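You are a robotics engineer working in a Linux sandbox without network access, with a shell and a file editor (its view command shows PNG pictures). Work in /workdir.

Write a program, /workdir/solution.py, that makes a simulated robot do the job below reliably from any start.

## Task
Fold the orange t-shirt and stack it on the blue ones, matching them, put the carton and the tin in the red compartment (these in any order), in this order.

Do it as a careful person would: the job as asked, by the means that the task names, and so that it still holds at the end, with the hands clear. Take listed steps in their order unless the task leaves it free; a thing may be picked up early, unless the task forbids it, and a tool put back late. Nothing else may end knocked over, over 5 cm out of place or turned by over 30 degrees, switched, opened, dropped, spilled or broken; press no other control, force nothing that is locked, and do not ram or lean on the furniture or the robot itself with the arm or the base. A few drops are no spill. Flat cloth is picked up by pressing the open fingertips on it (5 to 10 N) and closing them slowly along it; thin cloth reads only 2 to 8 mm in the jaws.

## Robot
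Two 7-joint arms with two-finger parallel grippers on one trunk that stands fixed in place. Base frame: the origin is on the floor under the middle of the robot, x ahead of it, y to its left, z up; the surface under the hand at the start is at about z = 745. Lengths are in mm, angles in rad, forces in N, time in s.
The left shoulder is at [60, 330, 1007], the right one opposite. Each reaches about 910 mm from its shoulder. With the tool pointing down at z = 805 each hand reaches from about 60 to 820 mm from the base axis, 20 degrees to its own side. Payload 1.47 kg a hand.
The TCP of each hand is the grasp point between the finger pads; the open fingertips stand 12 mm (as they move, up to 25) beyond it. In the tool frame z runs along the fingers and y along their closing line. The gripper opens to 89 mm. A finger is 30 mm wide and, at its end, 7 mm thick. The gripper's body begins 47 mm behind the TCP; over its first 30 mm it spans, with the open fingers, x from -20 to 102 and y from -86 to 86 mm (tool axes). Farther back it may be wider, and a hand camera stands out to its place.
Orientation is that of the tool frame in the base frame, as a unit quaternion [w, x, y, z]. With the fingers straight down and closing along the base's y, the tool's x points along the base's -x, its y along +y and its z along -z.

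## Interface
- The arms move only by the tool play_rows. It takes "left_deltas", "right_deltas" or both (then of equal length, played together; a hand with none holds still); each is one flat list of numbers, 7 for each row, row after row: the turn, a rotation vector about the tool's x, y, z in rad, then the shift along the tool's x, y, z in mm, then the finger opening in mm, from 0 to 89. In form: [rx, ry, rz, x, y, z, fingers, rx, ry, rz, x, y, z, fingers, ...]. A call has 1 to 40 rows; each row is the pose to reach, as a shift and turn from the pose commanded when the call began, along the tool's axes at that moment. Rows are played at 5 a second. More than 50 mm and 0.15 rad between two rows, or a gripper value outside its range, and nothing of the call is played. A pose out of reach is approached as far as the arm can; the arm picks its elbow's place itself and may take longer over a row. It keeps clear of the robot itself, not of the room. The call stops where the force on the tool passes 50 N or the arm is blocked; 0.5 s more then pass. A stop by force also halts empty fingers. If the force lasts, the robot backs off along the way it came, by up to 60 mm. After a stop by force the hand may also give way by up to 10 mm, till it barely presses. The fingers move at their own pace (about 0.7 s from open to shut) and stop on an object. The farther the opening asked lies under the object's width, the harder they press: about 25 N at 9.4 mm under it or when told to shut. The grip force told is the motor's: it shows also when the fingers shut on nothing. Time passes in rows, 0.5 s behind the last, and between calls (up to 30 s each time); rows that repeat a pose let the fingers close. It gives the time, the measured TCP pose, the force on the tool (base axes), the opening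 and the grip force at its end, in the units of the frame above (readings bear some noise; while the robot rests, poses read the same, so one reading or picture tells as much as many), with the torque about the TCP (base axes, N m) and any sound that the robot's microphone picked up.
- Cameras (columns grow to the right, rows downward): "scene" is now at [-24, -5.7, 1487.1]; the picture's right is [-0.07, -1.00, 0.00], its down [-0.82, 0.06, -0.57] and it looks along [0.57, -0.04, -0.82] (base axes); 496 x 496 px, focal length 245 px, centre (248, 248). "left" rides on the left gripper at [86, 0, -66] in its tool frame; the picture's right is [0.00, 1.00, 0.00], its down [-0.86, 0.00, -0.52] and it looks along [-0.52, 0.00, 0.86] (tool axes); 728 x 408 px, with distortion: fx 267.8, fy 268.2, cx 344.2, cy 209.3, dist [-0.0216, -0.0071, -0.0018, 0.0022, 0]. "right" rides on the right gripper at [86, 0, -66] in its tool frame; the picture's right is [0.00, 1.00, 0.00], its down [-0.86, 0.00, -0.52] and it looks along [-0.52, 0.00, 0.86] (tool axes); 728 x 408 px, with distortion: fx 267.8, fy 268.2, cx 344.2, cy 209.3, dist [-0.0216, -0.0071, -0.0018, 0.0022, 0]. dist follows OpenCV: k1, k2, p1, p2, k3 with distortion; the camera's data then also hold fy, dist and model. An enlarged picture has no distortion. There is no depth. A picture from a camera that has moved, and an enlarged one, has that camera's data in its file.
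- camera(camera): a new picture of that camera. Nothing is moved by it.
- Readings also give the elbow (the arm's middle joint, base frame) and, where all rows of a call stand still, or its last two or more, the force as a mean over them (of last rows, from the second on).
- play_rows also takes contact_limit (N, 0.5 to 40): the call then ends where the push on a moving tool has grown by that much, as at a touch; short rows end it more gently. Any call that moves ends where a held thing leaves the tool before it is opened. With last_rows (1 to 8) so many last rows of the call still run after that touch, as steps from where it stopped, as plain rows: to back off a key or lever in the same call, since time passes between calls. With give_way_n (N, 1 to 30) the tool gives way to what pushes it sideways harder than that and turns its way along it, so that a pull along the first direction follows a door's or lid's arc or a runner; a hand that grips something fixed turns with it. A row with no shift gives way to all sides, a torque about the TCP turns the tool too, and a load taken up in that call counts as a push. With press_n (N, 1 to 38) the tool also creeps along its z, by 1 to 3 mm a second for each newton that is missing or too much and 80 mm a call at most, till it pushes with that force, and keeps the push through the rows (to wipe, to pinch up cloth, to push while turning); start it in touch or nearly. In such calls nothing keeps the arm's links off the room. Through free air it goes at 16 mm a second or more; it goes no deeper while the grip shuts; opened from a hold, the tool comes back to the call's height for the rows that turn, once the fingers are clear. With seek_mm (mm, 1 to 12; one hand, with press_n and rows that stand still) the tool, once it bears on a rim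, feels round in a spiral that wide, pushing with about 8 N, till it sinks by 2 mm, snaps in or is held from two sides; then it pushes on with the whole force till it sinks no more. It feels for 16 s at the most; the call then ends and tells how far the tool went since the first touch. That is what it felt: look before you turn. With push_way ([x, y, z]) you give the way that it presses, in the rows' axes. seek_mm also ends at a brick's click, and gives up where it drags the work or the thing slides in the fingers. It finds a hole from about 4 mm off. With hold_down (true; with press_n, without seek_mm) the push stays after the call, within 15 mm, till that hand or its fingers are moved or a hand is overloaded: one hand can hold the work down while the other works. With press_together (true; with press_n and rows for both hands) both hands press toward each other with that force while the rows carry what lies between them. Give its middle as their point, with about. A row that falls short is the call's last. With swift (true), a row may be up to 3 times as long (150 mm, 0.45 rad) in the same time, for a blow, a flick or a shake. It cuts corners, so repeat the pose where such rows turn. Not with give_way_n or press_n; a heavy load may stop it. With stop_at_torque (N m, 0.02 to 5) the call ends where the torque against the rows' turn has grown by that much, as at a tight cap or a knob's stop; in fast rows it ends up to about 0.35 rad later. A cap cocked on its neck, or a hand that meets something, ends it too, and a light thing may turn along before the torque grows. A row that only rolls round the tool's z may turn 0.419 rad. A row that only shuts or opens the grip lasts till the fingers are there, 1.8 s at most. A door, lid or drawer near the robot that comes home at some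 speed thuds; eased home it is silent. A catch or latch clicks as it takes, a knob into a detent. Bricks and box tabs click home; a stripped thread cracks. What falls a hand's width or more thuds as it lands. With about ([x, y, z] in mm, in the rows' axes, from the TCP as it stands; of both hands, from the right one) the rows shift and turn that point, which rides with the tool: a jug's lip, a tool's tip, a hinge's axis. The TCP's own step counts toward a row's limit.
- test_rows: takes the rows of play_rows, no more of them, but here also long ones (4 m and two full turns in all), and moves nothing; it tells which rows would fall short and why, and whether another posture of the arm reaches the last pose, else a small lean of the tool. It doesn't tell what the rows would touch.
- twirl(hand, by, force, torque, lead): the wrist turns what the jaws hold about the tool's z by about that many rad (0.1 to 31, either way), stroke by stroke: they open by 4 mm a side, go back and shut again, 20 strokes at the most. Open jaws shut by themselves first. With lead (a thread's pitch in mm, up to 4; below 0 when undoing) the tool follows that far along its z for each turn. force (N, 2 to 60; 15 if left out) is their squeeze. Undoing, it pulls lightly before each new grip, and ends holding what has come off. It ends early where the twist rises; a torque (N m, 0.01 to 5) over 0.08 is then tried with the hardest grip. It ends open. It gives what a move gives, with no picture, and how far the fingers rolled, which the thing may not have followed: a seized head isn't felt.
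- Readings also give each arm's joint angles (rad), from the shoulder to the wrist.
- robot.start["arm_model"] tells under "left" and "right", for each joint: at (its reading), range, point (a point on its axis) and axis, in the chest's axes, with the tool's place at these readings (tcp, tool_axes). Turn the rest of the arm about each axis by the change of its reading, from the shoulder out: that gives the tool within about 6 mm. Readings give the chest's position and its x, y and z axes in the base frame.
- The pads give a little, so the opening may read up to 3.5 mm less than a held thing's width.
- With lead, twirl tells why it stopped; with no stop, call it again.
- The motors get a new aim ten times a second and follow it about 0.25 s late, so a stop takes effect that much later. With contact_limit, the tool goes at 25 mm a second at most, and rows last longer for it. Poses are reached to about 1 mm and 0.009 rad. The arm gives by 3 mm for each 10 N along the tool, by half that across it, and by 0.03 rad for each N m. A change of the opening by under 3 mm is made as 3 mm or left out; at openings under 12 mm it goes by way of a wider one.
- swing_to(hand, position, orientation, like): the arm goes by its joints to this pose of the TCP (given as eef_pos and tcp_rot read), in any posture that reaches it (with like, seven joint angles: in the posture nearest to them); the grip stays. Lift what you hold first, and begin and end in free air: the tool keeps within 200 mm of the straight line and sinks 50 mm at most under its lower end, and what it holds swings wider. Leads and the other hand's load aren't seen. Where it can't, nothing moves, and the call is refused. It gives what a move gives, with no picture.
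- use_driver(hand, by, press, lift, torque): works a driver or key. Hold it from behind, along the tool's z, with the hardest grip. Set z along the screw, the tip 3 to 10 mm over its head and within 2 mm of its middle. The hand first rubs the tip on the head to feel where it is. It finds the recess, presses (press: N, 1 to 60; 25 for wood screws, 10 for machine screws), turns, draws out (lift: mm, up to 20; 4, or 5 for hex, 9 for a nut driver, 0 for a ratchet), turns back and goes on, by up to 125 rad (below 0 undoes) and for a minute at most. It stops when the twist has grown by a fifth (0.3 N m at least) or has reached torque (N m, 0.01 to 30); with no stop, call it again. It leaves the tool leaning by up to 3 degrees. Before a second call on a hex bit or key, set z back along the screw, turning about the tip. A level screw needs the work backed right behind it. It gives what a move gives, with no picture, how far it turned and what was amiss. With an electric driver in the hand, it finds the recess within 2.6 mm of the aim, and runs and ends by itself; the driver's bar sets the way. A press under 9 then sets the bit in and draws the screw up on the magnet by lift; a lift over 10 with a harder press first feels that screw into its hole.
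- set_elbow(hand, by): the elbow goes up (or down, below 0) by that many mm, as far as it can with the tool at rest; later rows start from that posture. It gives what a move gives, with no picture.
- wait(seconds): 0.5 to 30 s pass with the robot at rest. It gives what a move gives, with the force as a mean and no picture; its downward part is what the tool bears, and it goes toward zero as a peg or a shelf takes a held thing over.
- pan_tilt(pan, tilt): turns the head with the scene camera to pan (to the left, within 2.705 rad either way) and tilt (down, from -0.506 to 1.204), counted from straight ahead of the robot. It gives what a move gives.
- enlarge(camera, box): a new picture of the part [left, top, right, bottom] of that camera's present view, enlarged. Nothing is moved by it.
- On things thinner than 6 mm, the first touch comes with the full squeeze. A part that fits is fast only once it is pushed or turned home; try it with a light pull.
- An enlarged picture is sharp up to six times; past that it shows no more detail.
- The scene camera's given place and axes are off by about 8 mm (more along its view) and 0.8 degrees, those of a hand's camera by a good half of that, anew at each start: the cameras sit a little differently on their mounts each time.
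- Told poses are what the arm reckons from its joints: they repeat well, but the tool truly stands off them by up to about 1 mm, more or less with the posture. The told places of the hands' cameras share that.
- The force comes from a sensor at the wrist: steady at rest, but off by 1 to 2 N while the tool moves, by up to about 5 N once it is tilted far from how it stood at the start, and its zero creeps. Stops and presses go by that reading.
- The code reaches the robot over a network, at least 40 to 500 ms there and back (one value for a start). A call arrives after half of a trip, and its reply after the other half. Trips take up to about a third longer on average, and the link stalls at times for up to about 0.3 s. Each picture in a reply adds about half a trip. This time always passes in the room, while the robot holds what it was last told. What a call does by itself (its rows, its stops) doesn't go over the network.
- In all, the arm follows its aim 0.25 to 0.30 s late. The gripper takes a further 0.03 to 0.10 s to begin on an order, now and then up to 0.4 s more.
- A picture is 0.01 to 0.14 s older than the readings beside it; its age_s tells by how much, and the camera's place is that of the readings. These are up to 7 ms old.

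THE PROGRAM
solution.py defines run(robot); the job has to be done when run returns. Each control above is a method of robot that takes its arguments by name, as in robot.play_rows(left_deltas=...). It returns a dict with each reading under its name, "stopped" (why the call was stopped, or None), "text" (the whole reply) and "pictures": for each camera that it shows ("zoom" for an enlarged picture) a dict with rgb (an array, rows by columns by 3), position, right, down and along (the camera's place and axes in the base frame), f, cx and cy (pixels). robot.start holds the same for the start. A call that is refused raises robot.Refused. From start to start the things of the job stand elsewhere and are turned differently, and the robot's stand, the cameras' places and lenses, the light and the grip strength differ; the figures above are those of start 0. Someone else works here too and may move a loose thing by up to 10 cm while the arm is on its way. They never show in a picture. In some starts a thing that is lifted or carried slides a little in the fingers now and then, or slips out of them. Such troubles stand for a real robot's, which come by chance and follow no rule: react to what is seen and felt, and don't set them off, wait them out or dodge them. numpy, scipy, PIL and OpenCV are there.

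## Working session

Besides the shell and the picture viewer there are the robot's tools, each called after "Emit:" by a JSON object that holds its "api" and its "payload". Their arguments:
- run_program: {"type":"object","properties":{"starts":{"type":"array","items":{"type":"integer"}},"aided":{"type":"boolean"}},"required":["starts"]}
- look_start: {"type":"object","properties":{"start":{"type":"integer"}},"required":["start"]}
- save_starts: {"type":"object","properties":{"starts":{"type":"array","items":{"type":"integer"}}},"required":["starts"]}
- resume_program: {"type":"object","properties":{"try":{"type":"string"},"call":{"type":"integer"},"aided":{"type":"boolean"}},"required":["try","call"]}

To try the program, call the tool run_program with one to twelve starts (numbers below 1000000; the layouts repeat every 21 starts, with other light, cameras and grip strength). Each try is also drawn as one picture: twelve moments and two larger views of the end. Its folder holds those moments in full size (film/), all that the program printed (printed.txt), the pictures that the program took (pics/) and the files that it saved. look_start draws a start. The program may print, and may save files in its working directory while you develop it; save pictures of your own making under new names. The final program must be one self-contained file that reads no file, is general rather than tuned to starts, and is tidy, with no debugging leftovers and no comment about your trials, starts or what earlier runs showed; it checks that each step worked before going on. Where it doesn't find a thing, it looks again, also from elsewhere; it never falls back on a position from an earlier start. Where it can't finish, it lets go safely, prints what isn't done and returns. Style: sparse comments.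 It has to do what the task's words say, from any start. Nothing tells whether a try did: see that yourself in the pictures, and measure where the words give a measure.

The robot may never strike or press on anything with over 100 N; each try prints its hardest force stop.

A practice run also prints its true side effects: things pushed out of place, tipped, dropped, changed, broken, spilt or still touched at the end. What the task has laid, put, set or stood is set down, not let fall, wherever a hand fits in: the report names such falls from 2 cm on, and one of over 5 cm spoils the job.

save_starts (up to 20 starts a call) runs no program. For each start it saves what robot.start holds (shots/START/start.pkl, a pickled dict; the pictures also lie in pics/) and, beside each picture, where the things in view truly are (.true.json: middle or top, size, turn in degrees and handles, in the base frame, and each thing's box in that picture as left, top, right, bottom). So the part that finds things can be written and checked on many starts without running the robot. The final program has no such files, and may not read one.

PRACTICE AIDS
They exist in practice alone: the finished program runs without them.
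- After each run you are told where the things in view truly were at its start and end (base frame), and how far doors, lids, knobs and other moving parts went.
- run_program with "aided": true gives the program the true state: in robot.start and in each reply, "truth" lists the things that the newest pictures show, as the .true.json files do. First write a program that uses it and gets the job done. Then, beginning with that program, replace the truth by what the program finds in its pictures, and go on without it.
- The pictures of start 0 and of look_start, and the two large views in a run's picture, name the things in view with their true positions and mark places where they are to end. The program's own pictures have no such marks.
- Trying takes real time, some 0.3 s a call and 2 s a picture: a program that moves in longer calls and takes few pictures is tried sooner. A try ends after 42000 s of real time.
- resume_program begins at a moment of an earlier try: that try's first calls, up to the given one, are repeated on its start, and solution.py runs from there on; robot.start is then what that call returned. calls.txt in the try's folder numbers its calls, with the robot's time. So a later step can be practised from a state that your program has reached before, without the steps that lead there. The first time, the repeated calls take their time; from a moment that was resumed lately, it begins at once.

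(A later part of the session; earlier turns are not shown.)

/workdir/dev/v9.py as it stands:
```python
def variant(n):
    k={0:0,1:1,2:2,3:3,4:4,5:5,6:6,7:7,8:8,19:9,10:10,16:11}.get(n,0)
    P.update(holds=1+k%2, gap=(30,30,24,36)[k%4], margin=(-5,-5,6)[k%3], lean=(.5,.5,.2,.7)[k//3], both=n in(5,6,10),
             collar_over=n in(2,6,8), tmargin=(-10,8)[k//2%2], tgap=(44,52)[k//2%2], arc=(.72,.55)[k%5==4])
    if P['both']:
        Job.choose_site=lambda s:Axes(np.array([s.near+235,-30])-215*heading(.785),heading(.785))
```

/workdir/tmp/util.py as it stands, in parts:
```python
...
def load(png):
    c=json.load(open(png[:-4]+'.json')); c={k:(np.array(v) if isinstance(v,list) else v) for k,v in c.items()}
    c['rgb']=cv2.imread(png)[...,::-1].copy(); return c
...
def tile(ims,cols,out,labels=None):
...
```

```bash
cd /workdir; cat src/e_job.py
```

```text
# ---------------------------------------------------------------- the job

PILE_TOP = 47.0
PILE_SIZE = (184.0, 224.0)
P = dict(holds=1, gap=30, margin=-5, lean=0.5, both=False, collar_over=False, tmargin=-10, tgap=44, arc=0.72, slack=4)


class Job:
    def __init__(self, robot):
        self.arms = Arms(robot)
        self.scene = self.tidy(robot.start["pictures"]["scene"])
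        self.fix = np.zeros(6)
        self.white = self.felt = self.tray = None

    # ---- looking

    @staticmethod
    def tidy(picture):
        return {k: np.asarray(v) if isinstance(v, (list, tuple)) else v for k, v in picture.items()}

    def enlarge(self, name, cam, centre, half, z):
        corners = [[centre[0] + i * half[0], centre[1] + j * half[1], z] for i in (-1, 1) for j in (-1, 1)]
        uv = project(cam, corners)
        rows, cols = cam["rgb"].shape[:2]
        box = np.clip([*uv.min(0), *uv.max(0)], 0, (cols - 1, rows - 1) * 2)
        return self.tidy(self.arms.call("enlarge", camera=name, box=[int(v) for v in box])["pictures"]["zoom"])

    def park(self, hands=HANDS):
        for h in hands:
            y = 560 if h == "left" else -500 if self.tray is None else max(-560, self.tray.origin[1] - 60)
            self.arms.swing(h, pose((540, y), 240, SIDE[h] * PI))

    def look(self, centre, half, z=TABLE + 3, tag=""):
        self.park()
        cam = corrected(self.enlarge("scene", self.scene, centre, half, z), self.fix)
        return View(cam, centre, half, z, self.white)

    def look_down(self, hand, xy, half, z, height, yaw=None, tag=""):
        """A view from a hand's camera, held over a place."""
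        yaw = SIDE[hand] * PI if yaw is None else yaw
        q = pose(xy, height, yaw, -0.3 * heading(yaw))
        q[:2] -= (frame(q) @ (86, 0, -66 - TIP))[:2]
        self.arms.swing(hand, q)
        self.arms.go({hand: edit(self.arms.q[hand], grip=89)}, hold=3)
        return self.glance(hand, xy, half, z)

    def glance(self, hand, xy, half, z, tag=""):
        tip, rot = self.arms.measured(hand)
        cam = {"position": tip + rot @ (86, 0, -66 - TIP), "right": rot @ (0, 1, 0), "down": rot @ (-0.857, 0, -0.515),
               "along": rot @ (-0.515, 0, 0.857), "f": 268, "cx": 344, "cy": 209, "rgb": np.empty((408, 728, 0))}
        return View(self.enlarge(hand, cam, xy, half, z), xy, half, z)

    def calibrate(self):
        """Corrects the scene camera's place by where the shut fingertips show."""
        seen = []
        for x, y, height in ((400, -40, 85), (620, -90, 150), (440, -200, 85), (560, 0, 150)):
            if len(seen) >= 6:
                break
            for h in HANDS if y < self.arms.q["left"][1] - 150 else HANDS[::-1]:
                self.arms.swing(h, pose((x, y + 140 * SIDE[h]), height + 60, SIDE[h] * PI, (-0.35 if x < 500 else -0.15, 0)))
            self.arms.go({h: edit(self.arms.q[h], height=height, grip=0) for h in HANDS}, hold=4)
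            cam = self.enlarge("scene", self.scene, (x, y), (100, 210), TABLE + height)
            for h in HANDS:
                tip, rot = self.arms.measured(h)
                offset, score = finger_offset(cam, tip, rot)
                if score > 0.6:
                    seen.append((cam, tip, project(cam, tip) + offset))
            self.arms.go({h: edit(self.arms.q[h], height=210) for h in HANDS})

        def misfit(fix):
            errors = [(project(corrected(cam, fix), tip) - uv) * norm(tip - cam["position"]) / cam["f"] for cam, tip, uv in seen]
            return np.concatenate([*errors, fix[:3] / 7, fix[3:] / 0.011])

        self.fix = least_squares(misfit, np.zeros(6), loss="soft_l1", f_scale=2, x_scale=[7] * 3 + [0.011] * 3).x

    def survey(self):
        self.white = self.look((560, -120), (150, 150)).white
        view = self.look((500, -450), (300, 320), TABLE + 7, tag="tray")
        self.felt = find_felt(view)
        if self.felt is None:
            raise Trouble("the red compartment is not in sight")
        way = heading(wrap(self.felt.yaw + PI / 2, PI))
        self.tray = Axes(self.felt.centre - 134 * way, way)
        self.near = self.tray.origin[0] - 190

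    def small_things(self):
        view = self.look((self.near + 270, self.tray.origin[1] + 560), (280, 400), TABLE + 23, tag="small")
        return {"carton": find_carton(view), "tin": find_tin(view)}

    def see_shirt(self, centre=None, half=(300, 330), tag=""):
        places = [((self.near + 330, self.tray.origin[1] + 400), (370, 620))]
        if centre is not None:
            places.insert(0, (centre, half))
        for centre, half in places:
            view = self.look(centre, half, tag=tag)
            lines = view.blobs(view.colour("orange"))
            if lines and area(lines[0]) > 9000 and (abs(lines[0] - centre) < np.array(half) - 4).all():
                return Shirt(view, lines[0])
        raise Trouble("the orange t-shirt is not in sight")

    # ---- spreading the shirt

    def choose_site(self):
        """The place to lay the shirt, collar near, clear of other things and within reach of both hands."""
        things = [box.centre for box in self.small_things().values() if box is not None]
        grid = np.stack(np.meshgrid(self.near + np.arange(0, 160, 8), np.arange(-420, 160, 8)), -1).reshape(-1, 1, 2)
        best = []
        for turn in np.arange(-0.2, 0.7, 0.05):
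            axes = Axes((0, 0), heading(turn))
            cloth = grid + axes.world(OUTLINE)
            gap = (abs(self.tray.local(cloth)) - (130, 180)).max(-1).min(-1) - 18
            for thing in things:
                gap = np.minimum(gap, norm(cloth - thing).min(-1) - 70)
            gap = np.minimum(gap, cloth[..., 0].min(-1) - self.near)
            far = np.max([distance(h, grid[:, 0] + axes.world((SIDE[h] * u, v))) - spare
                          for h in HANDS for u, v, spare in ((72, 412, 0), (120, 470, 85))], 0)
            for s in (1, -1):
                far = np.maximum(far, np.min([distance(h, grid[:, 0] + axes.world((s * 135, 412))) for h in HANDS], 0))
            cost = np.maximum(far, 700) + 0.1 * far - 3 * np.minimum(gap, 0) + 0.4 * np.maximum(320 - grid[:, 0, 0], 0) + 15 * abs(turn)
            best.append((cost.min(), turn, *grid[cost.argmin(), 0]))
        _, turn, x, y = min(best)
        return Axes((x, y), heading(turn))

    def drag_out(self, shirt):
        """Draws the heap by its outermost corner to the free middle of the table."""
        arms = self.arms
        tip = shirt.line[np.argmax(shirt.line @ heading(-1.25))]
        out = unit(tip - shirt.middle)
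        arms.pinch({"left": (tip - 45 * out, out, 36, yaw_for("left", tip, out))}, thick=10)
        end = (max(490, self.near + 175), max(min(-180, tip[1] - 270), self.tray.origin[1] + 190))
        q = edit(arms.q["left"], lean=(0, 0))
        arms.go({"left": [edit(q, height=80), edit(q, xy=end, height=80), edit(q, xy=end, height=20)]})
        arms.let_go(["left"], 36)
        return np.array(end) + (90, 130)

    def lay_by_shoulders(self, shirt, site):
        arms, gap = self.arms, P["gap"]
        spots, held = {}, {}
        sides = {s: shirt.shoulder(s, 84) for s in (1, -1)}
        first = max(sides, key=lambda s: shirt.at(sides[s])[1])
        for h, s in (("left", first), ("right", -first)):
            out = -unit(shirt.inward(sides[s]) + shirt.axes.v)
            inner = shirt.at(sides[s]) - out * (gap + 7)
            spots[h] = (inner, out, gap, yaw_for(h, inner, out, camera=inner - shirt.axes.origin))
            held[h] = np.array([SIDE[h] * 52, 0]) + abs(sides[s] - shirt.points[s]) * np.array([SIDE[h] * 0.89, 0.45]) + (gap + 7) * np.array([-SIDE[h] * 0.24, 0.97])
        if not arms.pinch(spots):
            arms.let_go(HANDS)
            return
        yaw = {h: yaw_for(h, site.world(held[h]), site.v, camera=SIDE[h] * site.u) for h in HANDS}

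        def both(back, height, lean=0):
            return {h: pose(site.world(held[h] * (1, 1) + (-SIDE[h] * P["slack"] / 2, back)), height, yaw[h], site.v * lean) for h in HANDS}

        top = both(390, 400)
        arms.go({h: [edit(arms.q[h], height=110), top[h]] for h in HANDS}, hold=3)
        self.note("hang")
        path = [both(*p) for p in ((385, 365), (330, 320), (225, 240), (95, 135, 0.1), (25, 55, 0.2), (0, 13, 0.25))]
        arms.go({h: [p[h] for p in path] for h in HANDS}, step=36)
        arms.let_go(HANDS, gap)

    def note(self, tag):
        pass

    # ---- folding

    def turn_over(self, moves, thick=5, end=12, lean=None):
        """Pinches cloth and folds it over. A move gives the inner finger's place, where it is to go, and the way out."""
        arms, gap = self.arms, P["gap"]
        lean = P["lean"] if lean is None else lean
        mid = np.mean([m[0] for m in moves.values()], 0)
        spots = {h: (p, out, gap, yaw_for(h, p, out, camera=p - mid if len(moves) > 1 else None)) for h, (p, _, out) in moves.items()}
        if not arms.pinch(spots, thick):
            arms.let_go(moves)
            return False
        paths = {}
        for h, (_, goal, out) in moves.items():
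            q, radius = arms.q[h], norm(goal - arms.q[h][:2]) / 2
            paths[h] = [pose(q[:2] + (goal - q[:2]) * (1 - np.cos(PI * t)) / 2,
                             6 + (end - 6) * t + P["arc"] * radius * np.sin(PI * t), q[3], out * lean * t)
                        for t in np.linspace(0, 1, 9)[1:]]
        arms.go(paths, step=36)
        arms.let_go(moves, gap)
        return True

    def nearer(self, *points):
        return min(HANDS, key=lambda h: max(distance(h, p) for p in points))

    def fold_side(self, shirt, axes, side):
        line, gap = PILE_SIZE[0] / 2, P["gap"]
        index = shirt.cuff(side)
        out = unit(side * axes.u - 0.5 * shirt.inward(index))
        inner = shirt.at(index) - out * (gap + 7)
        u, v = axes.local(inner) * (side, 1)
        u, v = (u + 195) / 2, (v + 140) / 2
        sleeve = (inner, axes.world((side * (2 * line - u), v)), out)
        v = shirt.end(axes, 1, side * 128) - 19
        u = shirt.reach(axes, side, v) + P["margin"] - gap
        hem = (axes.world((side * u, v)), axes.world((side * (2 * line - u), v)), side * axes.u)
        if P["both"]:
            self.turn_over({"left": hem, "right": sleeve}, end=14)
            return
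        h = self.nearer(sleeve[0], sleeve[1])
        self.turn_over({h: sleeve}, end=16)
        shirt = self.see_shirt(axes.world((0, 215)), tag="sleeve%d" % side)
        v = shirt.end(axes, 1, side * 110) - 19
        u = shirt.reach(axes, side, v) + P["margin"] - gap
        goal = 2 * line - (HALF_BODY + P["margin"] - gap)
        hem = (axes.world((side * u, v)), axes.world((side * goal, v)), side * axes.u)
        self.turn_over({self.nearer(hem[0]): hem})

    def fold_half(self, shirt, axes):
        gap, moves = P["gap"], {}
        for h in HANDS:
            s = SIDE[h]
            if P["collar_over"]:
                u = s * 70
                v = shirt.end(axes, -1, u) + 6 + gap
                moves[h] = (axes.world((u, v)), axes.world((u, 2 * (PILE_SIZE[1] - 4) - v)), -axes.v)
            else:
                u = s * np.clip(shirt.reach(axes, s, 400) - 22, 66, 85)
                v = shirt.end(axes, 1, u) - 5 - gap
                moves[h] = (axes.world((u, v)), axes.world((s * 68, 2 * (PILE_SIZE[1] - 4) - v)), axes.v)
        self.turn_over(moves, thick=11, end=22, lean=0.3)

    # ---- stacking

    def see_pile(self, tag=""):
        guess = self.tray.world((0, -46))
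        view = self.look_down("right", guess, (230, 170), TABLE + PILE_TOP - 3, 370, tag=tag)
        return view

    def stack(self, shirt, axes, pile):
        arms, gap = self.arms, P["tgap"]
        way = -1 if P["collar_over"] else 1
        out = way * axes.v
        u = (shirt.reach(axes, 1, 215 - way * 50) - shirt.reach(axes, -1, 215 - way * 50)) / 2
        inner = axes.world((u, shirt.end(axes, way, u))) + out * (P["tmargin"] - gap)
        turn = wrap(angle(pile.v) - angle(axes.v))
        arms.pinch({"right": (inner, out, gap, yaw_for("right", inner, out, turn))}, thick=20)
        q = edit(arms.q["right"], lean=(0, 0))
        yaw = q[3] + turn
        end = -PILE_SIZE[1] / 2 + 14

        def over(back, height, lean=0):
            return pose(pile.world((0, end + back)), PILE_TOP + height, yaw, pile.v * lean)

        arms.go({"right": [edit(q, by=(*-out * 45, 0), height=120), edit(q, by=(*-out * 140, 0), height=280), over(225, 240)]}, step=38, hold=3)
        self.note("hang3")
        arms.go({"right": [over(*p) for p in ((222, 200), (165, 140, 0.1), (80, 70, 0.25), (20, 35, 0.4), (0, 20, 0.45))]}, step=28)
        arms.let_go(["right"], gap)

    # ---- the carton and the tin

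    def home_in(self, hand, name, xy):
        """Brings the open jaws over a thing, looking again from just above it. Returns its rectangle, or None."""
        arms, find = self.arms, {"carton": find_carton, "tin": find_tin}[name]
        box = find(self.look_down(hand, xy, (130, 130), TABLE + 25, 170, tag=name))
        for _ in range(3):
            if box is None:
                return None
            closing = heading(box.yaw) if name == "carton" else np.array([0.0, 1.0])
            turn = wrap(self.felt.yaw - angle(closing), PI)
            arms.go({hand: pose(box.centre, 45, yaw_for(hand, box.centre, closing, turn, camera=(1, 0)), grip=89)}, hold=1)
            old, box = box, find(self.glance(hand, box.centre, (70, 70), TABLE + 25, tag=name + "2"))
            if box is not None and norm(box.centre - old.centre) < 8:
                return box
            if box is None:
                box = find(self.look_down(hand, old.centre, (150, 150), TABLE + 25, 200))

    def shift(self, hand, name, xy, path, floor):
        arms = self.arms
        box = self.home_in(hand, name, xy)
        if box is None:
            return False
        q = edit(arms.q[hand], xy=box.centre)
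        arms.go({hand: [q, edit(q, height=-3 if name == "carton" else 0)]}, step=16)
        grip = 62 if name == "carton" else 38
        arms.go({hand: edit(arms.q[hand], grip=grip)}, hold=5)
        q = arms.q[hand]
        yaw = q[3] + wrap(self.felt.yaw + PI / 2 - q[3], PI)
        stop = arms.go({hand: [edit(q, by=(0, 0, 7))] + [edit(q, xy=p, by=(0, 0, up), yaw=yaw) for p, up in path]}, step=30)
        arms.go({hand: edit(arms.q[hand], height=q[2] + floor + 6)}, step=15)
        arms.go({hand: edit(arms.q[hand], height=q[2] + floor - 3)}, step=4, contact_limit=4)
        q = edit(arms.q[hand], grip=min(89, arms.width(hand) + 16))
        arms.go({hand: [q, q, q, edit(q, by=(0, 0, 35)), edit(q, height=170)]}, step=(40, 40, 40, 20, 46))
        return stop is None

    def put_away(self, name, offset):
        relay = np.array([max(470, self.near + 130), max(-120, self.tray.origin[1] + 270)])
        box = self.small_things()[name]
        if box is None:
            raise Trouble("the %s is not in sight" % name)
        self.shift("left", name, box.centre, [(relay, 7)], 0)
        self.park(["left"])
        felt = Axes(self.felt.centre, self.tray.v)
        self.shift("right", name, relay, [(felt.world((215, -20)), 8), (felt.world((200, 0)), 34), (felt.world((offset, 0)), 34)], 5)

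    def do(self):
        self.calibrate()
        self.survey()
        shirt = self.see_shirt(tag="heap")
        site = self.choose_site()
        shirt = self.see_shirt(self.drag_out(shirt), (220, 300), tag="dragged")
        for n in range(P["holds"]):
            self.lay_by_shoulders(shirt, site)
            shirt = self.see_shirt(site.world((0, 215)), tag="flat%d" % n)
        for side in (1, -1):
            axes = shirt.square_axes() if side == 1 else self.keep(shirt, axes)
            self.fold_side(shirt, axes, side)
            shirt = self.see_shirt(site.world((0, 215)), tag="side%d" % side)
        axes = self.keep(shirt, axes)
        self.fold_half(shirt, axes)
        shirt = self.see_shirt(axes.world((0, 215)), (280, 220), tag="half")
        view = self.see_pile("pile")
        box = Box(view.blobs(view.colour("blue"), 9)[0])
        pile = Axes(box.centre, heading(box.yaw))
        self.pile = pile
        self.stack(shirt, axes, pile)
        self.see_pile("top")
        self.look(pile.origin, (170, 170), tag="end")
        self.put_away("carton", -55)
        self.put_away("tin", 55)
        self.see_pile("final")

    def keep(self, shirt, axes):
        return axes


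def run(robot):
    Job(robot).do()
```

```bash
cd /workdir; cat src/*.py dev/hooks.py dev/v9.py > solution.py; python -c "import ast;ast.parse(open('solution.py').read())"
```

```text
(no output)
```

Emit:
{"api": "run_program", "payload": {"starts": [0,1,2,3,4,5,6,7,8,19,10,16], "aided": true}}

```text
start 0: the program ran to its end; ended at 290 s after 152 calls; force stops 0; side effects: none; picture: runs/009_start0/film.png
truly, at the start (base frame, mm): orange t-shirt middle [657.0, 272.0, 777.0], its own corners (two of the hem, then the upper outer ends) [[578.0, 278.0, 746.0], [651.0, 276.0, 746.0], [693.0, 167.0, 746.0], [613.0, 356.0, 746.0]], the middle of its top edge [737.0, 238.0, 750.0], 21% lying open; carton middle [389.0, 164.0, 757.0], turned 0.0 degrees; red compartment top [561.0, -519.0, 750.0], turned -86.0 degrees; tin middle [281.0, 200.0, 758.0], turned -113.0 degrees
truly, at the end (base frame, mm): orange t-shirt middle [388.0, -543.0, 812.0], its own corners (two of the hem, then the upper outer ends) [[392.0, -443.0, 795.0], [340.0, -554.0, 793.0], [514.0, -573.0, 825.0], [483.0, -453.0, 785.0]], the middle of its top edge [474.0, -572.0, 809.0], 31% lying open; carton middle [555.0, -574.0, 762.0], turned -86.0 degrees; red compartment top [561.0, -519.0, 750.0], turned -86.0 degrees; tin middle [555.0, -463.0, 763.0], turned -107.0 degrees; folded blue t-shirt middle [382.0, -530.0, 781.0], turned -86.0 degrees; folded blue t-shirt middle [389.0, -528.0, 760.0], turned -86.0 degrees; gift tray middle [428.0, -527.0, 756.0], turned -86.0 degrees

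start 1: the program ran to its end; ended at 350 s after 163 calls; force stops 2, the hardest at 67 N; side effects: none; picture: runs/009_start1/film.png
truly, at the start (base frame, mm): orange t-shirt middle [584.0, 223.0, 777.0], its own corners (two of the hem, then the upper outer ends) [[510.0, 195.0, 746.0], [577.0, 224.0, 746.0], [660.0, 142.0, 746.0], [509.0, 280.0, 746.0]], the middle of its top edge [671.0, 226.0, 750.0], 21% lying open; carton middle [408.0, 127.0, 757.0], turned 75.0 degrees; red compartment top [576.0, -590.0, 750.0], turned -96.0 degrees; tin middle [277.0, 171.0, 758.0], turned -82.0 degrees
truly, at the end (base frame, mm): orange t-shirt middle [443.0, -518.0, 798.0], its own corners (two of the hem, then the upper outer ends) [[499.0, -355.0, 752.0], [591.0, -546.0, 751.0], [392.0, -514.0, 831.0], [481.0, -472.0, 766.0]], the middle of its top edge [370.0, -588.0, 839.0], 33% lying open; carton middle [557.0, -644.0, 762.0], turned 84.0 degrees; red compartment top [576.0, -590.0, 750.0], turned -96.0 degrees; tin middle [575.0, -535.0, 768.0], turned -92.0 degrees; folded blue t-shirt middle [397.0, -572.0, 781.0], turned -96.0 degrees; folded blue t-shirt middle [401.0, -578.0, 760.0], turned -96.0 degrees; gift tray middle [443.0, -577.0, 756.0], turned -96.0 degrees

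start 2: the program ran to its end; ended at 281 s after 138 calls; force stops 0; side effects: none; picture: runs/009_start2/film.png
truly, at the start (base frame, mm): orange t-shirt middle [735.0, 321.0, 777.0], its own corners (two of the hem, then the upper outer ends) [[658.0, 304.0, 746.0], [728.0, 323.0, 746.0], [800.0, 231.0, 746.0], [669.0, 388.0, 746.0]], the middle of its top edge [822.0, 311.0, 750.0], 21% lying open; carton middle [470.0, 251.0, 757.0], turned -170.0 degrees; red compartment top [607.0, -425.0, 750.0], turned -90.0 degrees; tin middle [384.0, 328.0, 758.0], turned -70.0 degrees
truly, at the end (base frame, mm): orange t-shirt middle [491.0, -372.0, 792.0], its own corners (two of the hem, then the upper outer ends) [[567.0, -224.0, 753.0], [637.0, -363.0, 751.0], [413.0, -482.0, 793.0], [556.0, -328.0, 771.0]], the middle of its top edge [391.0, -358.0, 794.0], 39% lying open; carton middle [450.0, 346.0, 757.0], turned -172.0 degrees; red compartment top [607.0, -425.0, 750.0], turned -90.0 degrees; tin middle [607.0, -368.0, 770.0], turned -64.0 degrees; folded blue t-shirt middle [427.0, -425.0, 781.0], turned -90.0 degrees; folded blue t-shirt middle [432.0, -426.0, 760.0], turned -90.0 degrees; gift tray middle [473.0, -425.0, 756.0], turned -90.0 degrees

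start 3: the program ran to its end; ended at 136 s after 63 calls; force stops 0; side effects: none; picture: runs/009_start3/film.png
truly, at the start (base frame, mm): orange t-shirt middle [693.0, 149.0, 777.0], its own corners (two of the hem, then the upper outer ends) [[618.0, 124.0, 746.0], [686.0, 151.0, 746.0], [767.0, 67.0, 746.0], [620.0, 209.0, 746.0]], the middle of its top edge [780.0, 150.0, 750.0], 20% lying open; carton middle [381.0, 123.0, 757.0], turned -125.0 degrees; red compartment top [566.0, -589.0, 750.0], turned -94.0 degrees; tin middle [294.0, 145.0, 758.0], turned -98.0 degrees
truly, at the end (base frame, mm): orange t-shirt middle [482.0, -200.0, 759.0], its own corners (two of the hem, then the upper outer ends) [[479.0, -184.0, 751.0], [619.0, -94.0, 760.0], [663.0, -238.0, 750.0], [437.0, -253.0, 751.0]], the middle of its top edge [476.0, -360.0, 747.0], 43% lying open; carton middle [381.0, 123.0, 757.0], turned -125.0 degrees; red compartment top [566.0, -589.0, 750.0], turned -94.0 degrees; tin middle [294.0, 145.0, 758.0], turned -98.0 degrees; folded blue t-shirt middle [386.0, -576.0, 781.0], turned -94.0 degrees; gift tray middle [432.0, -580.0, 756.0], turned -94.0 degrees; folded blue t-shirt middle [391.0, -581.0, 760.0], turned -94.0 degrees
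crash

start 4: the program ran to its end; ended at 154 s after 68 calls; force stops 0; side effects: none; picture: runs/009_start4/film.png
truly, at the start (base frame, mm): orange t-shirt middle [694.0, 264.0, 777.0], its own corners (two of the hem, then the upper outer ends) [[615.0, 260.0, 746.0], [687.0, 268.0, 746.0], [743.0, 165.0, 746.0], [639.0, 342.0, 746.0]], the middle of its top edge [778.0, 241.0, 750.0], 21% lying open; carton middle [505.0, 174.0, 757.0], turned 158.0 degrees; red compartment top [670.0, -536.0, 750.0], turned -92.0 degrees; tin middle [373.0, 223.0, 758.0], turned -80.0 degrees
truly, at the end (base frame, mm): orange t-shirt middle [607.0, -102.0, 762.0], its own corners (two of the hem, then the upper outer ends) [[618.0, 62.0, 761.0], [735.0, -80.0, 747.0], [579.0, -133.0, 793.0], [577.0, -10.0, 754.0]], the middle of its top edge [607.0, -151.0, 765.0], 33% lying open; carton middle [505.0, 174.0, 757.0], turned 158.0 degrees; red compartment top [670.0, -536.0, 750.0], turned -92.0 degrees; tin middle [373.0, 223.0, 758.0], turned -80.0 degrees; folded blue t-shirt middle [490.0, -530.0, 781.0], turned -92.0 degrees; folded blue t-shirt middle [495.0, -533.0, 760.0], turned -92.0 degrees; gift tray middle [536.0, -532.0, 756.0], turned -92.0 degrees
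crash

start 5: the program ran to its end; ended at 298 s after 147 calls; force stops 0; side effects: none; picture: runs/009_start5/film.png
truly, at the start (base frame, mm): orange t-shirt middle [663.0, 222.0, 777.0], its own corners (two of the hem, then the upper outer ends) [[588.0, 248.0, 746.0], [658.0, 227.0, 746.0], [671.0, 111.0, 746.0], [642.0, 314.0, 746.0]], the middle of its top edge [732.0, 169.0, 750.0], 20% lying open; carton middle [435.0, 224.0, 757.0], turned 93.0 degrees; red compartment top [571.0, -489.0, 750.0], turned -92.0 degrees; tin middle [283.0, 269.0, 758.0], turned -94.0 degrees
truly, at the end (base frame, mm): orange t-shirt middle [459.0, -397.0, 791.0], its own corners (two of the hem, then the upper outer ends) [[437.0, -465.0, 796.0], [287.0, -447.0, 810.0], [499.0, -371.0, 768.0], [443.0, -244.0, 746.0]], the middle of its top edge [518.0, -349.0, 776.0], 32% lying open; carton middle [564.0, -546.0, 762.0], turned 88.0 degrees; red compartment top [571.0, -489.0, 750.0], turned -92.0 degrees; tin middle [576.0, -436.0, 763.0], turned -99.0 degrees; folded blue t-shirt middle [391.0, -482.0, 781.0], turned -92.0 degrees; folded blue t-shirt middle [395.0, -485.0, 760.0], turned -92.0 degrees; gift tray middle [437.0, -484.0, 756.0], turned -92.0 degrees

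start 6: the program ran to its end; ended at 278 s after 141 calls; force stops 1, the hardest at 50 N; side effects: none; picture: runs/009_start6/film.png
truly, at the start (base frame, mm): orange t-shirt middle [653.0, 277.0, 777.0], its own corners (two of the hem, then the upper outer ends) [[577.0, 300.0, 746.0], [648.0, 282.0, 746.0], [666.0, 167.0, 746.0], [627.0, 368.0, 746.0]], the middle of its top edge [724.0, 227.0, 750.0], 20% lying open; carton middle [432.0, 264.0, 757.0], turned -21.0 degrees; red compartment top [571.0, -477.0, 750.0], turned -91.0 degrees; tin middle [334.0, 256.0, 758.0], turned -97.0 degrees
truly, at the end (base frame, mm): orange t-shirt middle [388.0, -481.0, 806.0], its own corners (two of the hem, then the upper outer ends) [[406.0, -431.0, 794.0], [398.0, -414.0, 816.0], [405.0, -479.0, 793.0], [535.0, -453.0, 751.0]], the middle of its top edge [438.0, -584.0, 791.0], 34% lying open; carton middle [561.0, -534.0, 762.0], turned -91.0 degrees; red compartment top [571.0, -477.0, 750.0], turned -91.0 degrees; tin middle [570.0, -423.0, 763.0], turned -99.0 degrees; folded blue t-shirt middle [391.0, -475.0, 781.0], turned -91.0 degrees; folded blue t-shirt middle [396.0, -477.0, 760.0], turned -91.0 degrees; gift tray middle [437.0, -476.0, 756.0], turned -91.0 degrees

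start 7: the program ran to its end; ended at 169 s after 73 calls; force stops 1, the hardest at 55 N; side effects: none; picture: runs/009_start7/film.png
truly, at the start (base frame, mm): orange t-shirt middle [723.0, 288.0, 777.0], its own corners (two of the hem, then the upper outer ends) [[644.0, 277.0, 746.0], [716.0, 290.0, 746.0], [780.0, 193.0, 746.0], [663.0, 360.0, 746.0]], the middle of its top edge [809.0, 271.0, 750.0], 20% lying open; carton middle [486.0, 326.0, 757.0], turned -70.0 degrees; red compartment top [611.0, -451.0, 750.0], turned -99.0 degrees; tin middle [377.0, 308.0, 758.0], turned -98.0 degrees
truly, at the end (base frame, mm): orange t-shirt middle [518.0, -52.0, 759.0], its own corners (two of the hem, then the upper outer ends) [[375.0, -5.0, 751.0], [638.0, 93.0, 753.0], [681.0, -104.0, 746.0], [413.0, -21.0, 756.0]], the middle of its top edge [545.0, -44.0, 757.0], 39% lying open; carton middle [486.0, 326.0, 757.0], turned -70.0 degrees; red compartment top [611.0, -451.0, 750.0], turned -99.0 degrees; tin middle [377.0, 308.0, 758.0], turned -98.0 degrees; folded blue t-shirt middle [433.0, -423.0, 781.0], turned -99.0 degrees; gift tray middle [479.0, -430.0, 756.0], turned -99.0 degrees; folded blue t-shirt middle [437.0, -432.0, 760.0], turned -99.0 degrees
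crash

start 8: the program ran to its end; ended at 322 s after 150 calls; force stops 0; side effects: none; picture: runs/009_start8/film.png
truly, at the start (base frame, mm): orange t-shirt middle [703.0, 184.0, 777.0], its own corners (two of the hem, then the upper outer ends) [[624.0, 172.0, 746.0], [696.0, 187.0, 746.0], [761.0, 90.0, 746.0], [641.0, 256.0, 746.0]], the middle of its top edge [789.0, 169.0, 750.0], 21% lying open; carton middle [437.0, 217.0, 757.0], turned 93.0 degrees; red compartment top [634.0, -534.0, 750.0], turned -91.0 degrees; tin middle [358.0, 211.0, 758.0], turned -62.0 degrees
truly, at the end (base frame, mm): orange t-shirt middle [486.0, -531.0, 801.0], its own corners (two of the hem, then the upper outer ends) [[451.0, -509.0, 798.0], [414.0, -623.0, 768.0], [603.0, -599.0, 751.0], [602.0, -477.0, 751.0]], the middle of its top edge [583.0, -537.0, 776.0], 27% lying open; carton middle [620.0, -586.0, 765.0], turned 91.0 degrees; red compartment top [630.0, -533.0, 750.0], turned -92.0 degrees; tin middle [627.0, -477.0, 764.0], turned -64.0 degrees; folded blue t-shirt middle [450.0, -528.0, 781.0], turned -92.0 degrees; folded blue t-shirt middle [455.0, -530.0, 760.0], turned -92.0 degrees; gift tray middle [496.0, -529.0, 756.0], turned -92.0 degrees

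start 19: the program ran to its end; ended at 126 s after 57 calls; force stops 0; side effects: none; picture: runs/009_start19/film.png
truly, at the start (base frame, mm): orange t-shirt middle [733.0, 57.0, 777.0], its own corners (two of the hem, then the upper outer ends) [[659.0, 87.0, 746.0], [728.0, 63.0, 746.0], [736.0, -53.0, 746.0], [715.0, 150.0, 746.0]], the middle of its top edge [799.0, 1.0, 750.0], 21% lying open; carton middle [431.0, 101.0, 757.0], turned 16.0 degrees; red compartment top [634.0, -633.0, 750.0], turned -92.0 degrees; tin middle [340.0, 67.0, 758.0], turned -93.0 degrees; folded blue t-shirt middle [454.0, -627.0, 781.0], turned -92.0 degrees; gift tray middle [500.0, -629.0, 756.0], turned -92.0 degrees; folded blue t-shirt middle [459.0, -630.0, 760.0], turned -92.0 degrees
truly, at the end (base frame, mm): orange t-shirt middle [587.0, -156.0, 760.0], its own corners (two of the hem, then the upper outer ends) [[597.0, -21.0, 747.0], [585.0, -139.0, 746.0], [543.0, -218.0, 781.0], [743.0, -26.0, 746.0]], the middle of its top edge [647.0, -264.0, 747.0], 37% lying open; carton middle [431.0, 101.0, 757.0], turned 16.0 degrees; red compartment top [634.0, -633.0, 750.0], turned -92.0 degrees; tin middle [340.0, 67.0, 758.0], turned -93.0 degrees; folded blue t-shirt middle [454.0, -627.0, 781.0], turned -92.0 degrees; gift tray middle [500.0, -629.0, 756.0], turned -92.0 degrees; folded blue t-shirt middle [459.0, -630.0, 760.0], turned -92.0 degrees
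crash

start 10: the program ran to its end; ended at 300 s after 138 calls; force stops 0; side effects: none; picture: runs/009_start10/film.png
truly, at the start (base frame, mm): orange t-shirt middle [668.0, 290.0, 777.0], its own corners (two of the hem, then the upper outer ends) [[592.0, 314.0, 746.0], [663.0, 295.0, 746.0], [679.0, 180.0, 746.0], [644.0, 381.0, 746.0]], the middle of its top edge [739.0, 239.0, 750.0], 21% lying open; carton middle [408.0, 244.0, 757.0], turned -95.0 degrees; red compartment top [557.0, -475.0, 750.0], turned -90.0 degrees; tin middle [325.0, 260.0, 758.0], turned -56.0 degrees
truly, at the end (base frame, mm): orange t-shirt middle [383.0, -449.0, 811.0], its own corners (two of the hem, then the upper outer ends) [[390.0, -564.0, 803.0], [559.0, -493.0, 752.0], [433.0, -478.0, 792.0], [340.0, -455.0, 821.0]], the middle of its top edge [269.0, -470.0, 821.0], 29% lying open; carton middle [548.0, -530.0, 763.0], turned -90.0 degrees; red compartment top [557.0, -475.0, 750.0], turned -90.0 degrees; tin middle [558.0, -419.0, 763.0], turned -56.0 degrees; folded blue t-shirt middle [377.0, -475.0, 781.0], turned -90.0 degrees; folded blue t-shirt middle [383.0, -476.0, 760.0], turned -90.0 degrees; gift tray middle [423.0, -475.0, 756.0], turned -90.0 degrees

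start 16: the program ran to its end; ended at 375 s after 158 calls; force stops 4, the hardest at 61 N; side effects: none; picture: runs/009_start16/film.png
truly, at the start (base frame, mm): orange t-shirt middle [729.0, 184.0, 777.0], its own corners (two of the hem, then the upper outer ends) [[655.0, 153.0, 746.0], [721.0, 185.0, 746.0], [809.0, 108.0, 746.0], [651.0, 238.0, 746.0]], the middle of its top edge [815.0, 191.0, 750.0], 21% lying open; carton middle [525.0, 166.0, 757.0], turned -166.0 degrees; red compartment top [670.0, -550.0, 750.0], turned -79.0 degrees; tin middle [420.0, 148.0, 758.0], turned -101.0 degrees
truly, at the end (base frame, mm): orange t-shirt middle [675.0, -652.0, 773.0], its own corners (two of the hem, then the upper outer ends) [[623.0, -567.0, 747.0], [691.0, -618.0, 747.0], [726.0, -636.0, 805.0], [581.0, -662.0, 792.0]], the middle of its top edge [689.0, -677.0, 764.0], 18% lying open; carton middle [679.0, -587.0, 764.0], turned -72.0 degrees; red compartment top [638.0, -813.0, 750.0], turned -114.0 degrees; tin middle [660.0, -497.0, 758.0], turned -79.0 degrees; folded blue t-shirt middle [474.0, -739.0, 781.0], turned -114.0 degrees; folded blue t-shirt middle [476.0, -739.0, 760.0], turned -114.0 degrees; gift tray middle [516.0, -758.0, 756.0], turned -114.0 degrees
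```

```bash
cd /workdir; cat tmp/util.py; cat tmp/tags.py; for k in 3 4 7 19; do tail -12 runs/009_start$k/notes.txt | cut -c1-220; done
```

```text
import sys,pickle,json,glob,numpy as np,cv2
def load(png):
    c=json.load(open(png[:-4]+'.json')); c={k:(np.array(v) if isinstance(v,list) else v) for k,v in c.items()}
    c['rgb']=cv2.imread(png)[...,::-1].copy(); return c
def proj(cam,P):
    d=np.asarray(P,float)-cam['position']; z=d@cam['along']; x=d@cam['right']/z; y=d@cam['down']/z
    if cam.get('dist') is not None:
        k1,k2,p1,p2,k3=cam['dist']; r=x*x+y*y; s=1+r*(k1+r*(k2+r*k3)); x,y=x*s+2*p1*x*y+p2*(r+2*x*x),y*s+p1*(r+2*y*y)+2*p2*x*y
    return np.stack([cam['cx']+cam['f']*x,cam['cy']+cam.get('fy',cam['f'])*y],-1)
def rect(cam,c,hx=300,hy=300,z=748,s=1.0,grid=0):
    X,Y=np.meshgrid(c[0]+hx-np.arange(int(2*hx*s))/s,c[1]+hy-np.arange(int(2*hy*s))/s,indexing='ij')
    uv=proj(cam,np.stack([X,Y,0*X+z],-1)).astype(np.float32)
    im=cv2.remap(cam['rgb'],uv[...,0],uv[...,1],cv2.INTER_LINEAR)
    if grid:
        for x in range(-2000,2000,grid):
            r=int((c[0]+hx-x)*s); k=int((c[1]+hy-x)*s)
            if 0<=r<im.shape[0]: im[r,::3]=(0,255,255); cv2.putText(im,str(x),(0,r),0,.35,(0,0,0),1)
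            if 0<=k<im.shape[1]: im[::3,k]=(0,255,255); cv2.putText(im,str(x),(k,10),0,.35,(0,0,0),1)
    return im
def tile(ims,cols,out,labels=None):
    rows=[]
    ims=[np.ascontiguousarray(i) for i in ims]
    for i,l in zip(ims,labels or []): cv2.putText(i,str(l),(4,24),0,0.55,(0,255,0),2)
    for r in range(0,len(ims),cols):
        h=max(i.shape[0] for i in ims[r:r+cols])
        rows.append(np.hstack([np.pad(i,((0,h-i.shape[0]),(0,2),(0,0))) for i in ims[r:r+cols]]))
    W=max(r.shape[1] for r in rows)
    cv2.imwrite(out,np.vstack([np.pad(r,((0,2),(0,W-r.shape[1]),(0,0))) for r in rows])[...,::-1])
import sys,pickle,glob,numpy as np,cv2
from util import *
def pics(run):
    L=pickle.load(open(run+'/log.pkl','rb')); out={}
    for t,r in L:
        for k,p in (r.get('pictures') or {}).items():
            if t and k in('zoom','scene') and len(r['pictures'])==1:
                p=dict(p); 
                for a in('position','right','down','along'): p[a]=np.array(p[a])
                out.setdefault(t,[]).append(p)
    return out
if __name__=='__main__':
    pre=sys.argv[1]; tag=sys.argv[2]; starts=sys.argv[3].split(','); cols=int(sys.argv[4]); sc=float(sys.argv[5]) if len(sys.argv)>5 else 1
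    ims=[];lab=[]
    for s in starts:
        P=pics(f'../runs/{pre}_start{s}')
        for t in tag.split(','):
            if t in P:
                im=P[t][-1]['rgb']; ims.append(cv2.resize(im,None,fx=sc,fy=sc,interpolation=cv2.INTER_AREA)); lab.append(f'{s} {t}')
    tile(ims,cols,'o.png',lab)
            ~~~~~^^^^^^^^^
  File "solution.py", line 309, in wrist
    z = frame(q)[:, 2]
        ~~~~~^^^
  File "solution.py", line 293, in frame
    return (Rotation.from_rotvec([q[5], -q[4], 0]) * Rotation.from_rotvec([0, 0, q[3]])).as_matrix() @ DOWN
            ~~~~~~~~~~~~~~~~~~~~~~~~~~~~~~~~~~~~~~~^~~~~~~~~~~~~~~~~~~~~~~~~~~~~~~~~~~~
  File "scipy/spatial/transform/_rotation.pyx", line 2692, in scipy.spatial.transform._rotation.Rotation.__mul__
  File "scipy/spatial/transform/_rotation.pyx", line 870, in scipy.spatial.transform._rotation.Rotation.__init__
ValueError: Found zero norm quaternions in `quat`.

fix [ 2.1   -1.931 -0.552  0.016 -0.005 -0.009] felt (array([ 565.39038086, -588.58544922]), np.float64(1.5031668156509337)) pile False
            ~~~~~^^^^^^^^^
  File "solution.py", line 309, in wrist
    z = frame(q)[:, 2]
        ~~~~~^^^
  File "solution.py", line 293, in frame
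    return (Rotation.from_rotvec([q[5], -q[4], 0]) * Rotation.from_rotvec([0, 0, q[3]])).as_matrix() @ DOWN
            ~~~~~~~~~~~~~~~~~~~~~~~~~~~~~~~~~~~~~~~^~~~~~~~~~~~~~~~~~~~~~~~~~~~~~~~~~~~
  File "scipy/spatial/transform/_rotation.pyx", line 2692, in scipy.spatial.transform._rotation.Rotation.__mul__
  File "scipy/spatial/transform/_rotation.pyx", line 870, in scipy.spatial.transform._rotation.Rotation.__init__
ValueError: Found zero norm quaternions in `quat`.

fix [-2.331e+00 -2.866e+00  1.610e+00  1.000e-03  1.100e-02  2.000e-03] felt (array([ 667.50402832, -535.02935791]), np.float64(1.5414743905609063)) pile False
            ~~~~~^^^^^^^^^
  File "solution.py", line 309, in wrist
    z = frame(q)[:, 2]
        ~~~~~^^^
  File "solution.py", line 293, in frame
    return (Rotation.from_rotvec([q[5], -q[4], 0]) * Rotation.from_rotvec([0, 0, q[3]])).as_matrix() @ DOWN
            ~~~~~~~~~~~~~~~~~~~~~~~~~~~~~~~~~~~~~~~^~~~~~~~~~~~~~~~~~~~~~~~~~~~~~~~~~~~
  File "scipy/spatial/transform/_rotation.pyx", line 2692, in scipy.spatial.transform._rotation.Rotation.__mul__
  File "scipy/spatial/transform/_rotation.pyx", line 870, in scipy.spatial.transform._rotation.Rotation.__init__
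ValueError: Found zero norm quaternions in `quat`.

fix [-2.0754e+01  6.4090e+00  5.6280e+00  8.0000e-03  2.0000e-03  1.2000e-02] felt (array([ 610.15307617, -451.34918213]), np.float64(1.4227963423778687)) pile False
            ~~~~~^^^^^^^^^
  File "solution.py", line 309, in wrist
    z = frame(q)[:, 2]
        ~~~~~^^^
  File "solution.py", line 293, in frame
    return (Rotation.from_rotvec([q[5], -q[4], 0]) * Rotation.from_rotvec([0, 0, q[3]])).as_matrix() @ DOWN
            ~~~~~~~~~~~~~~~~~~~~~~~~~~~~~~~~~~~~~~~^~~~~~~~~~~~~~~~~~~~~~~~~~~~~~~~~~~~
  File "scipy/spatial/transform/_rotation.pyx", line 2692, in scipy.spatial.transform._rotation.Rotation.__mul__
  File "scipy/spatial/transform/_rotation.pyx", line 870, in scipy.spatial.transform._rotation.Rotation.__init__
ValueError: Found zero norm quaternions in `quat`.

fix [-1.1208e+01  3.5990e+00  8.0730e+00  7.0000e-03  3.0000e-03 -4.0000e-03] felt (array([ 632.75445557, -630.40112305]), np.float64(1.5446016074709314)) pile False
```

View /workdir/runs/009_start0/film.png

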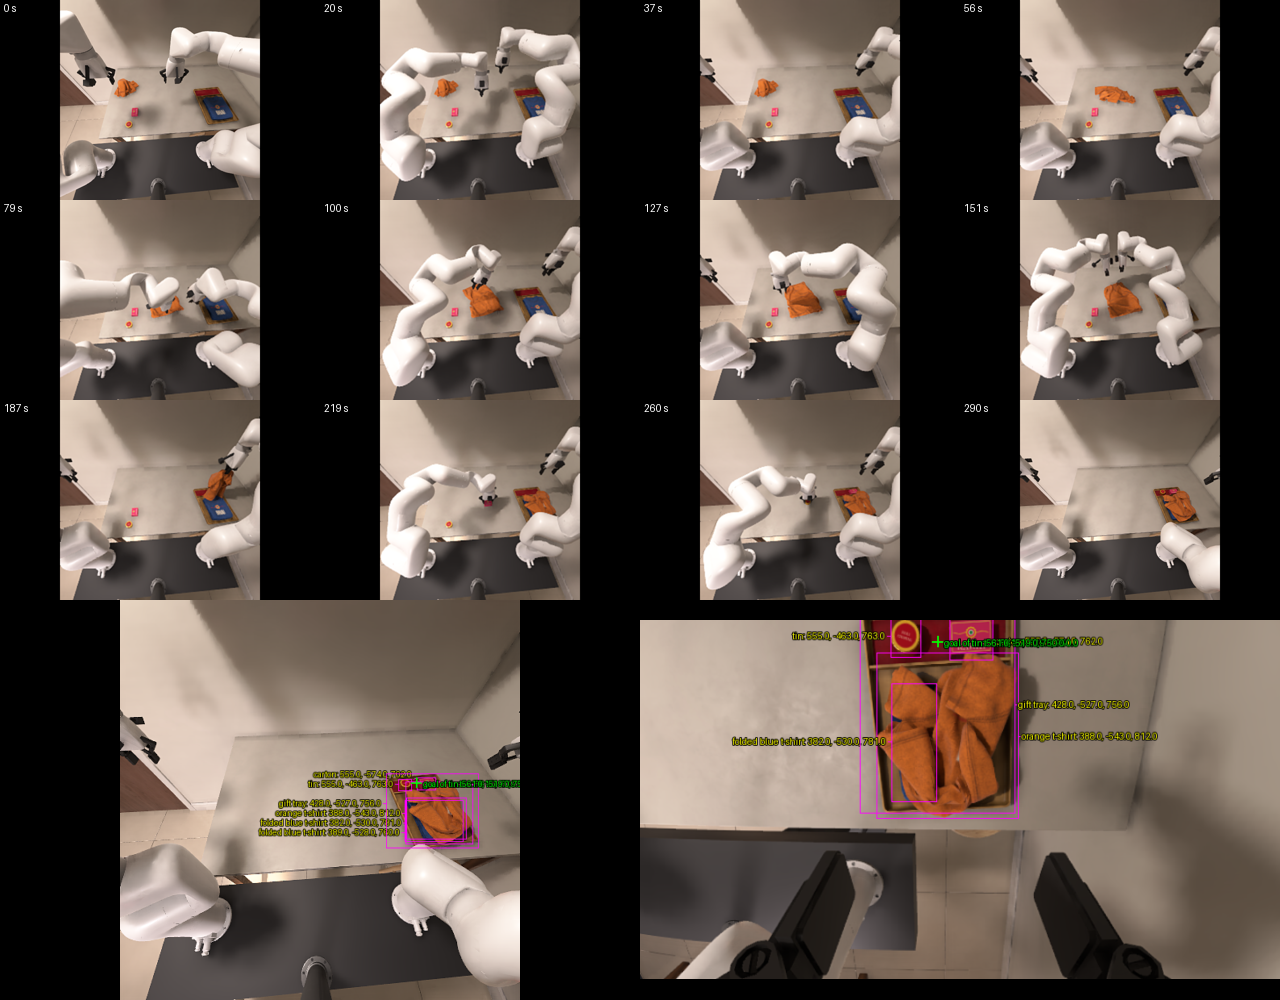

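```bash
cd /workdir/tmp; cat > vw.py <<'E'
import sys,pickle,numpy as np,cv2
from util import *
def views(run):
    V,fix=pickle.load(open(run+'/views.pkl','rb')); return V
if __name__=='__main__':
    pre,tags,starts,cols,sc=sys.argv[1],sys.argv[2].split(','),sys.argv[3].split(','),int(sys.argv[4]),float(sys.argv[5])
    out=sys.argv[6] if len(sys.argv)>6 else 'o.png'
    ims=[];lab=[]
    for s in starts:
        V=views(f'../runs/{pre}_start{s}')
        for t in tags:
            m=[v for v in V if v[0]==t]
            if m:
                im=m[-1][3]; im=np.clip(im*(175/m[-1][2].mean()),0,255).astype(np.uint8)
                ims.append(cv2.resize(im,None,fx=sc,fy=sc,interpolation=cv2.INTER_AREA)); lab.append(f'{s} {t}')
    tile(ims,cols,out,lab)
E
python vw.py 009 dragged 0,1,2,3,4,5,6,7,8,19,10,16 4 0.65 o1.png; python vw.py 009 flat0 0,1,2,3,4,5,6,7,8,19,10,16 4 0.6 o2.png; python tags.py 009 hang 0,1,2,3,4,5,6,7,8,19,10,16 4 0.7
```

```text
(no output)
```

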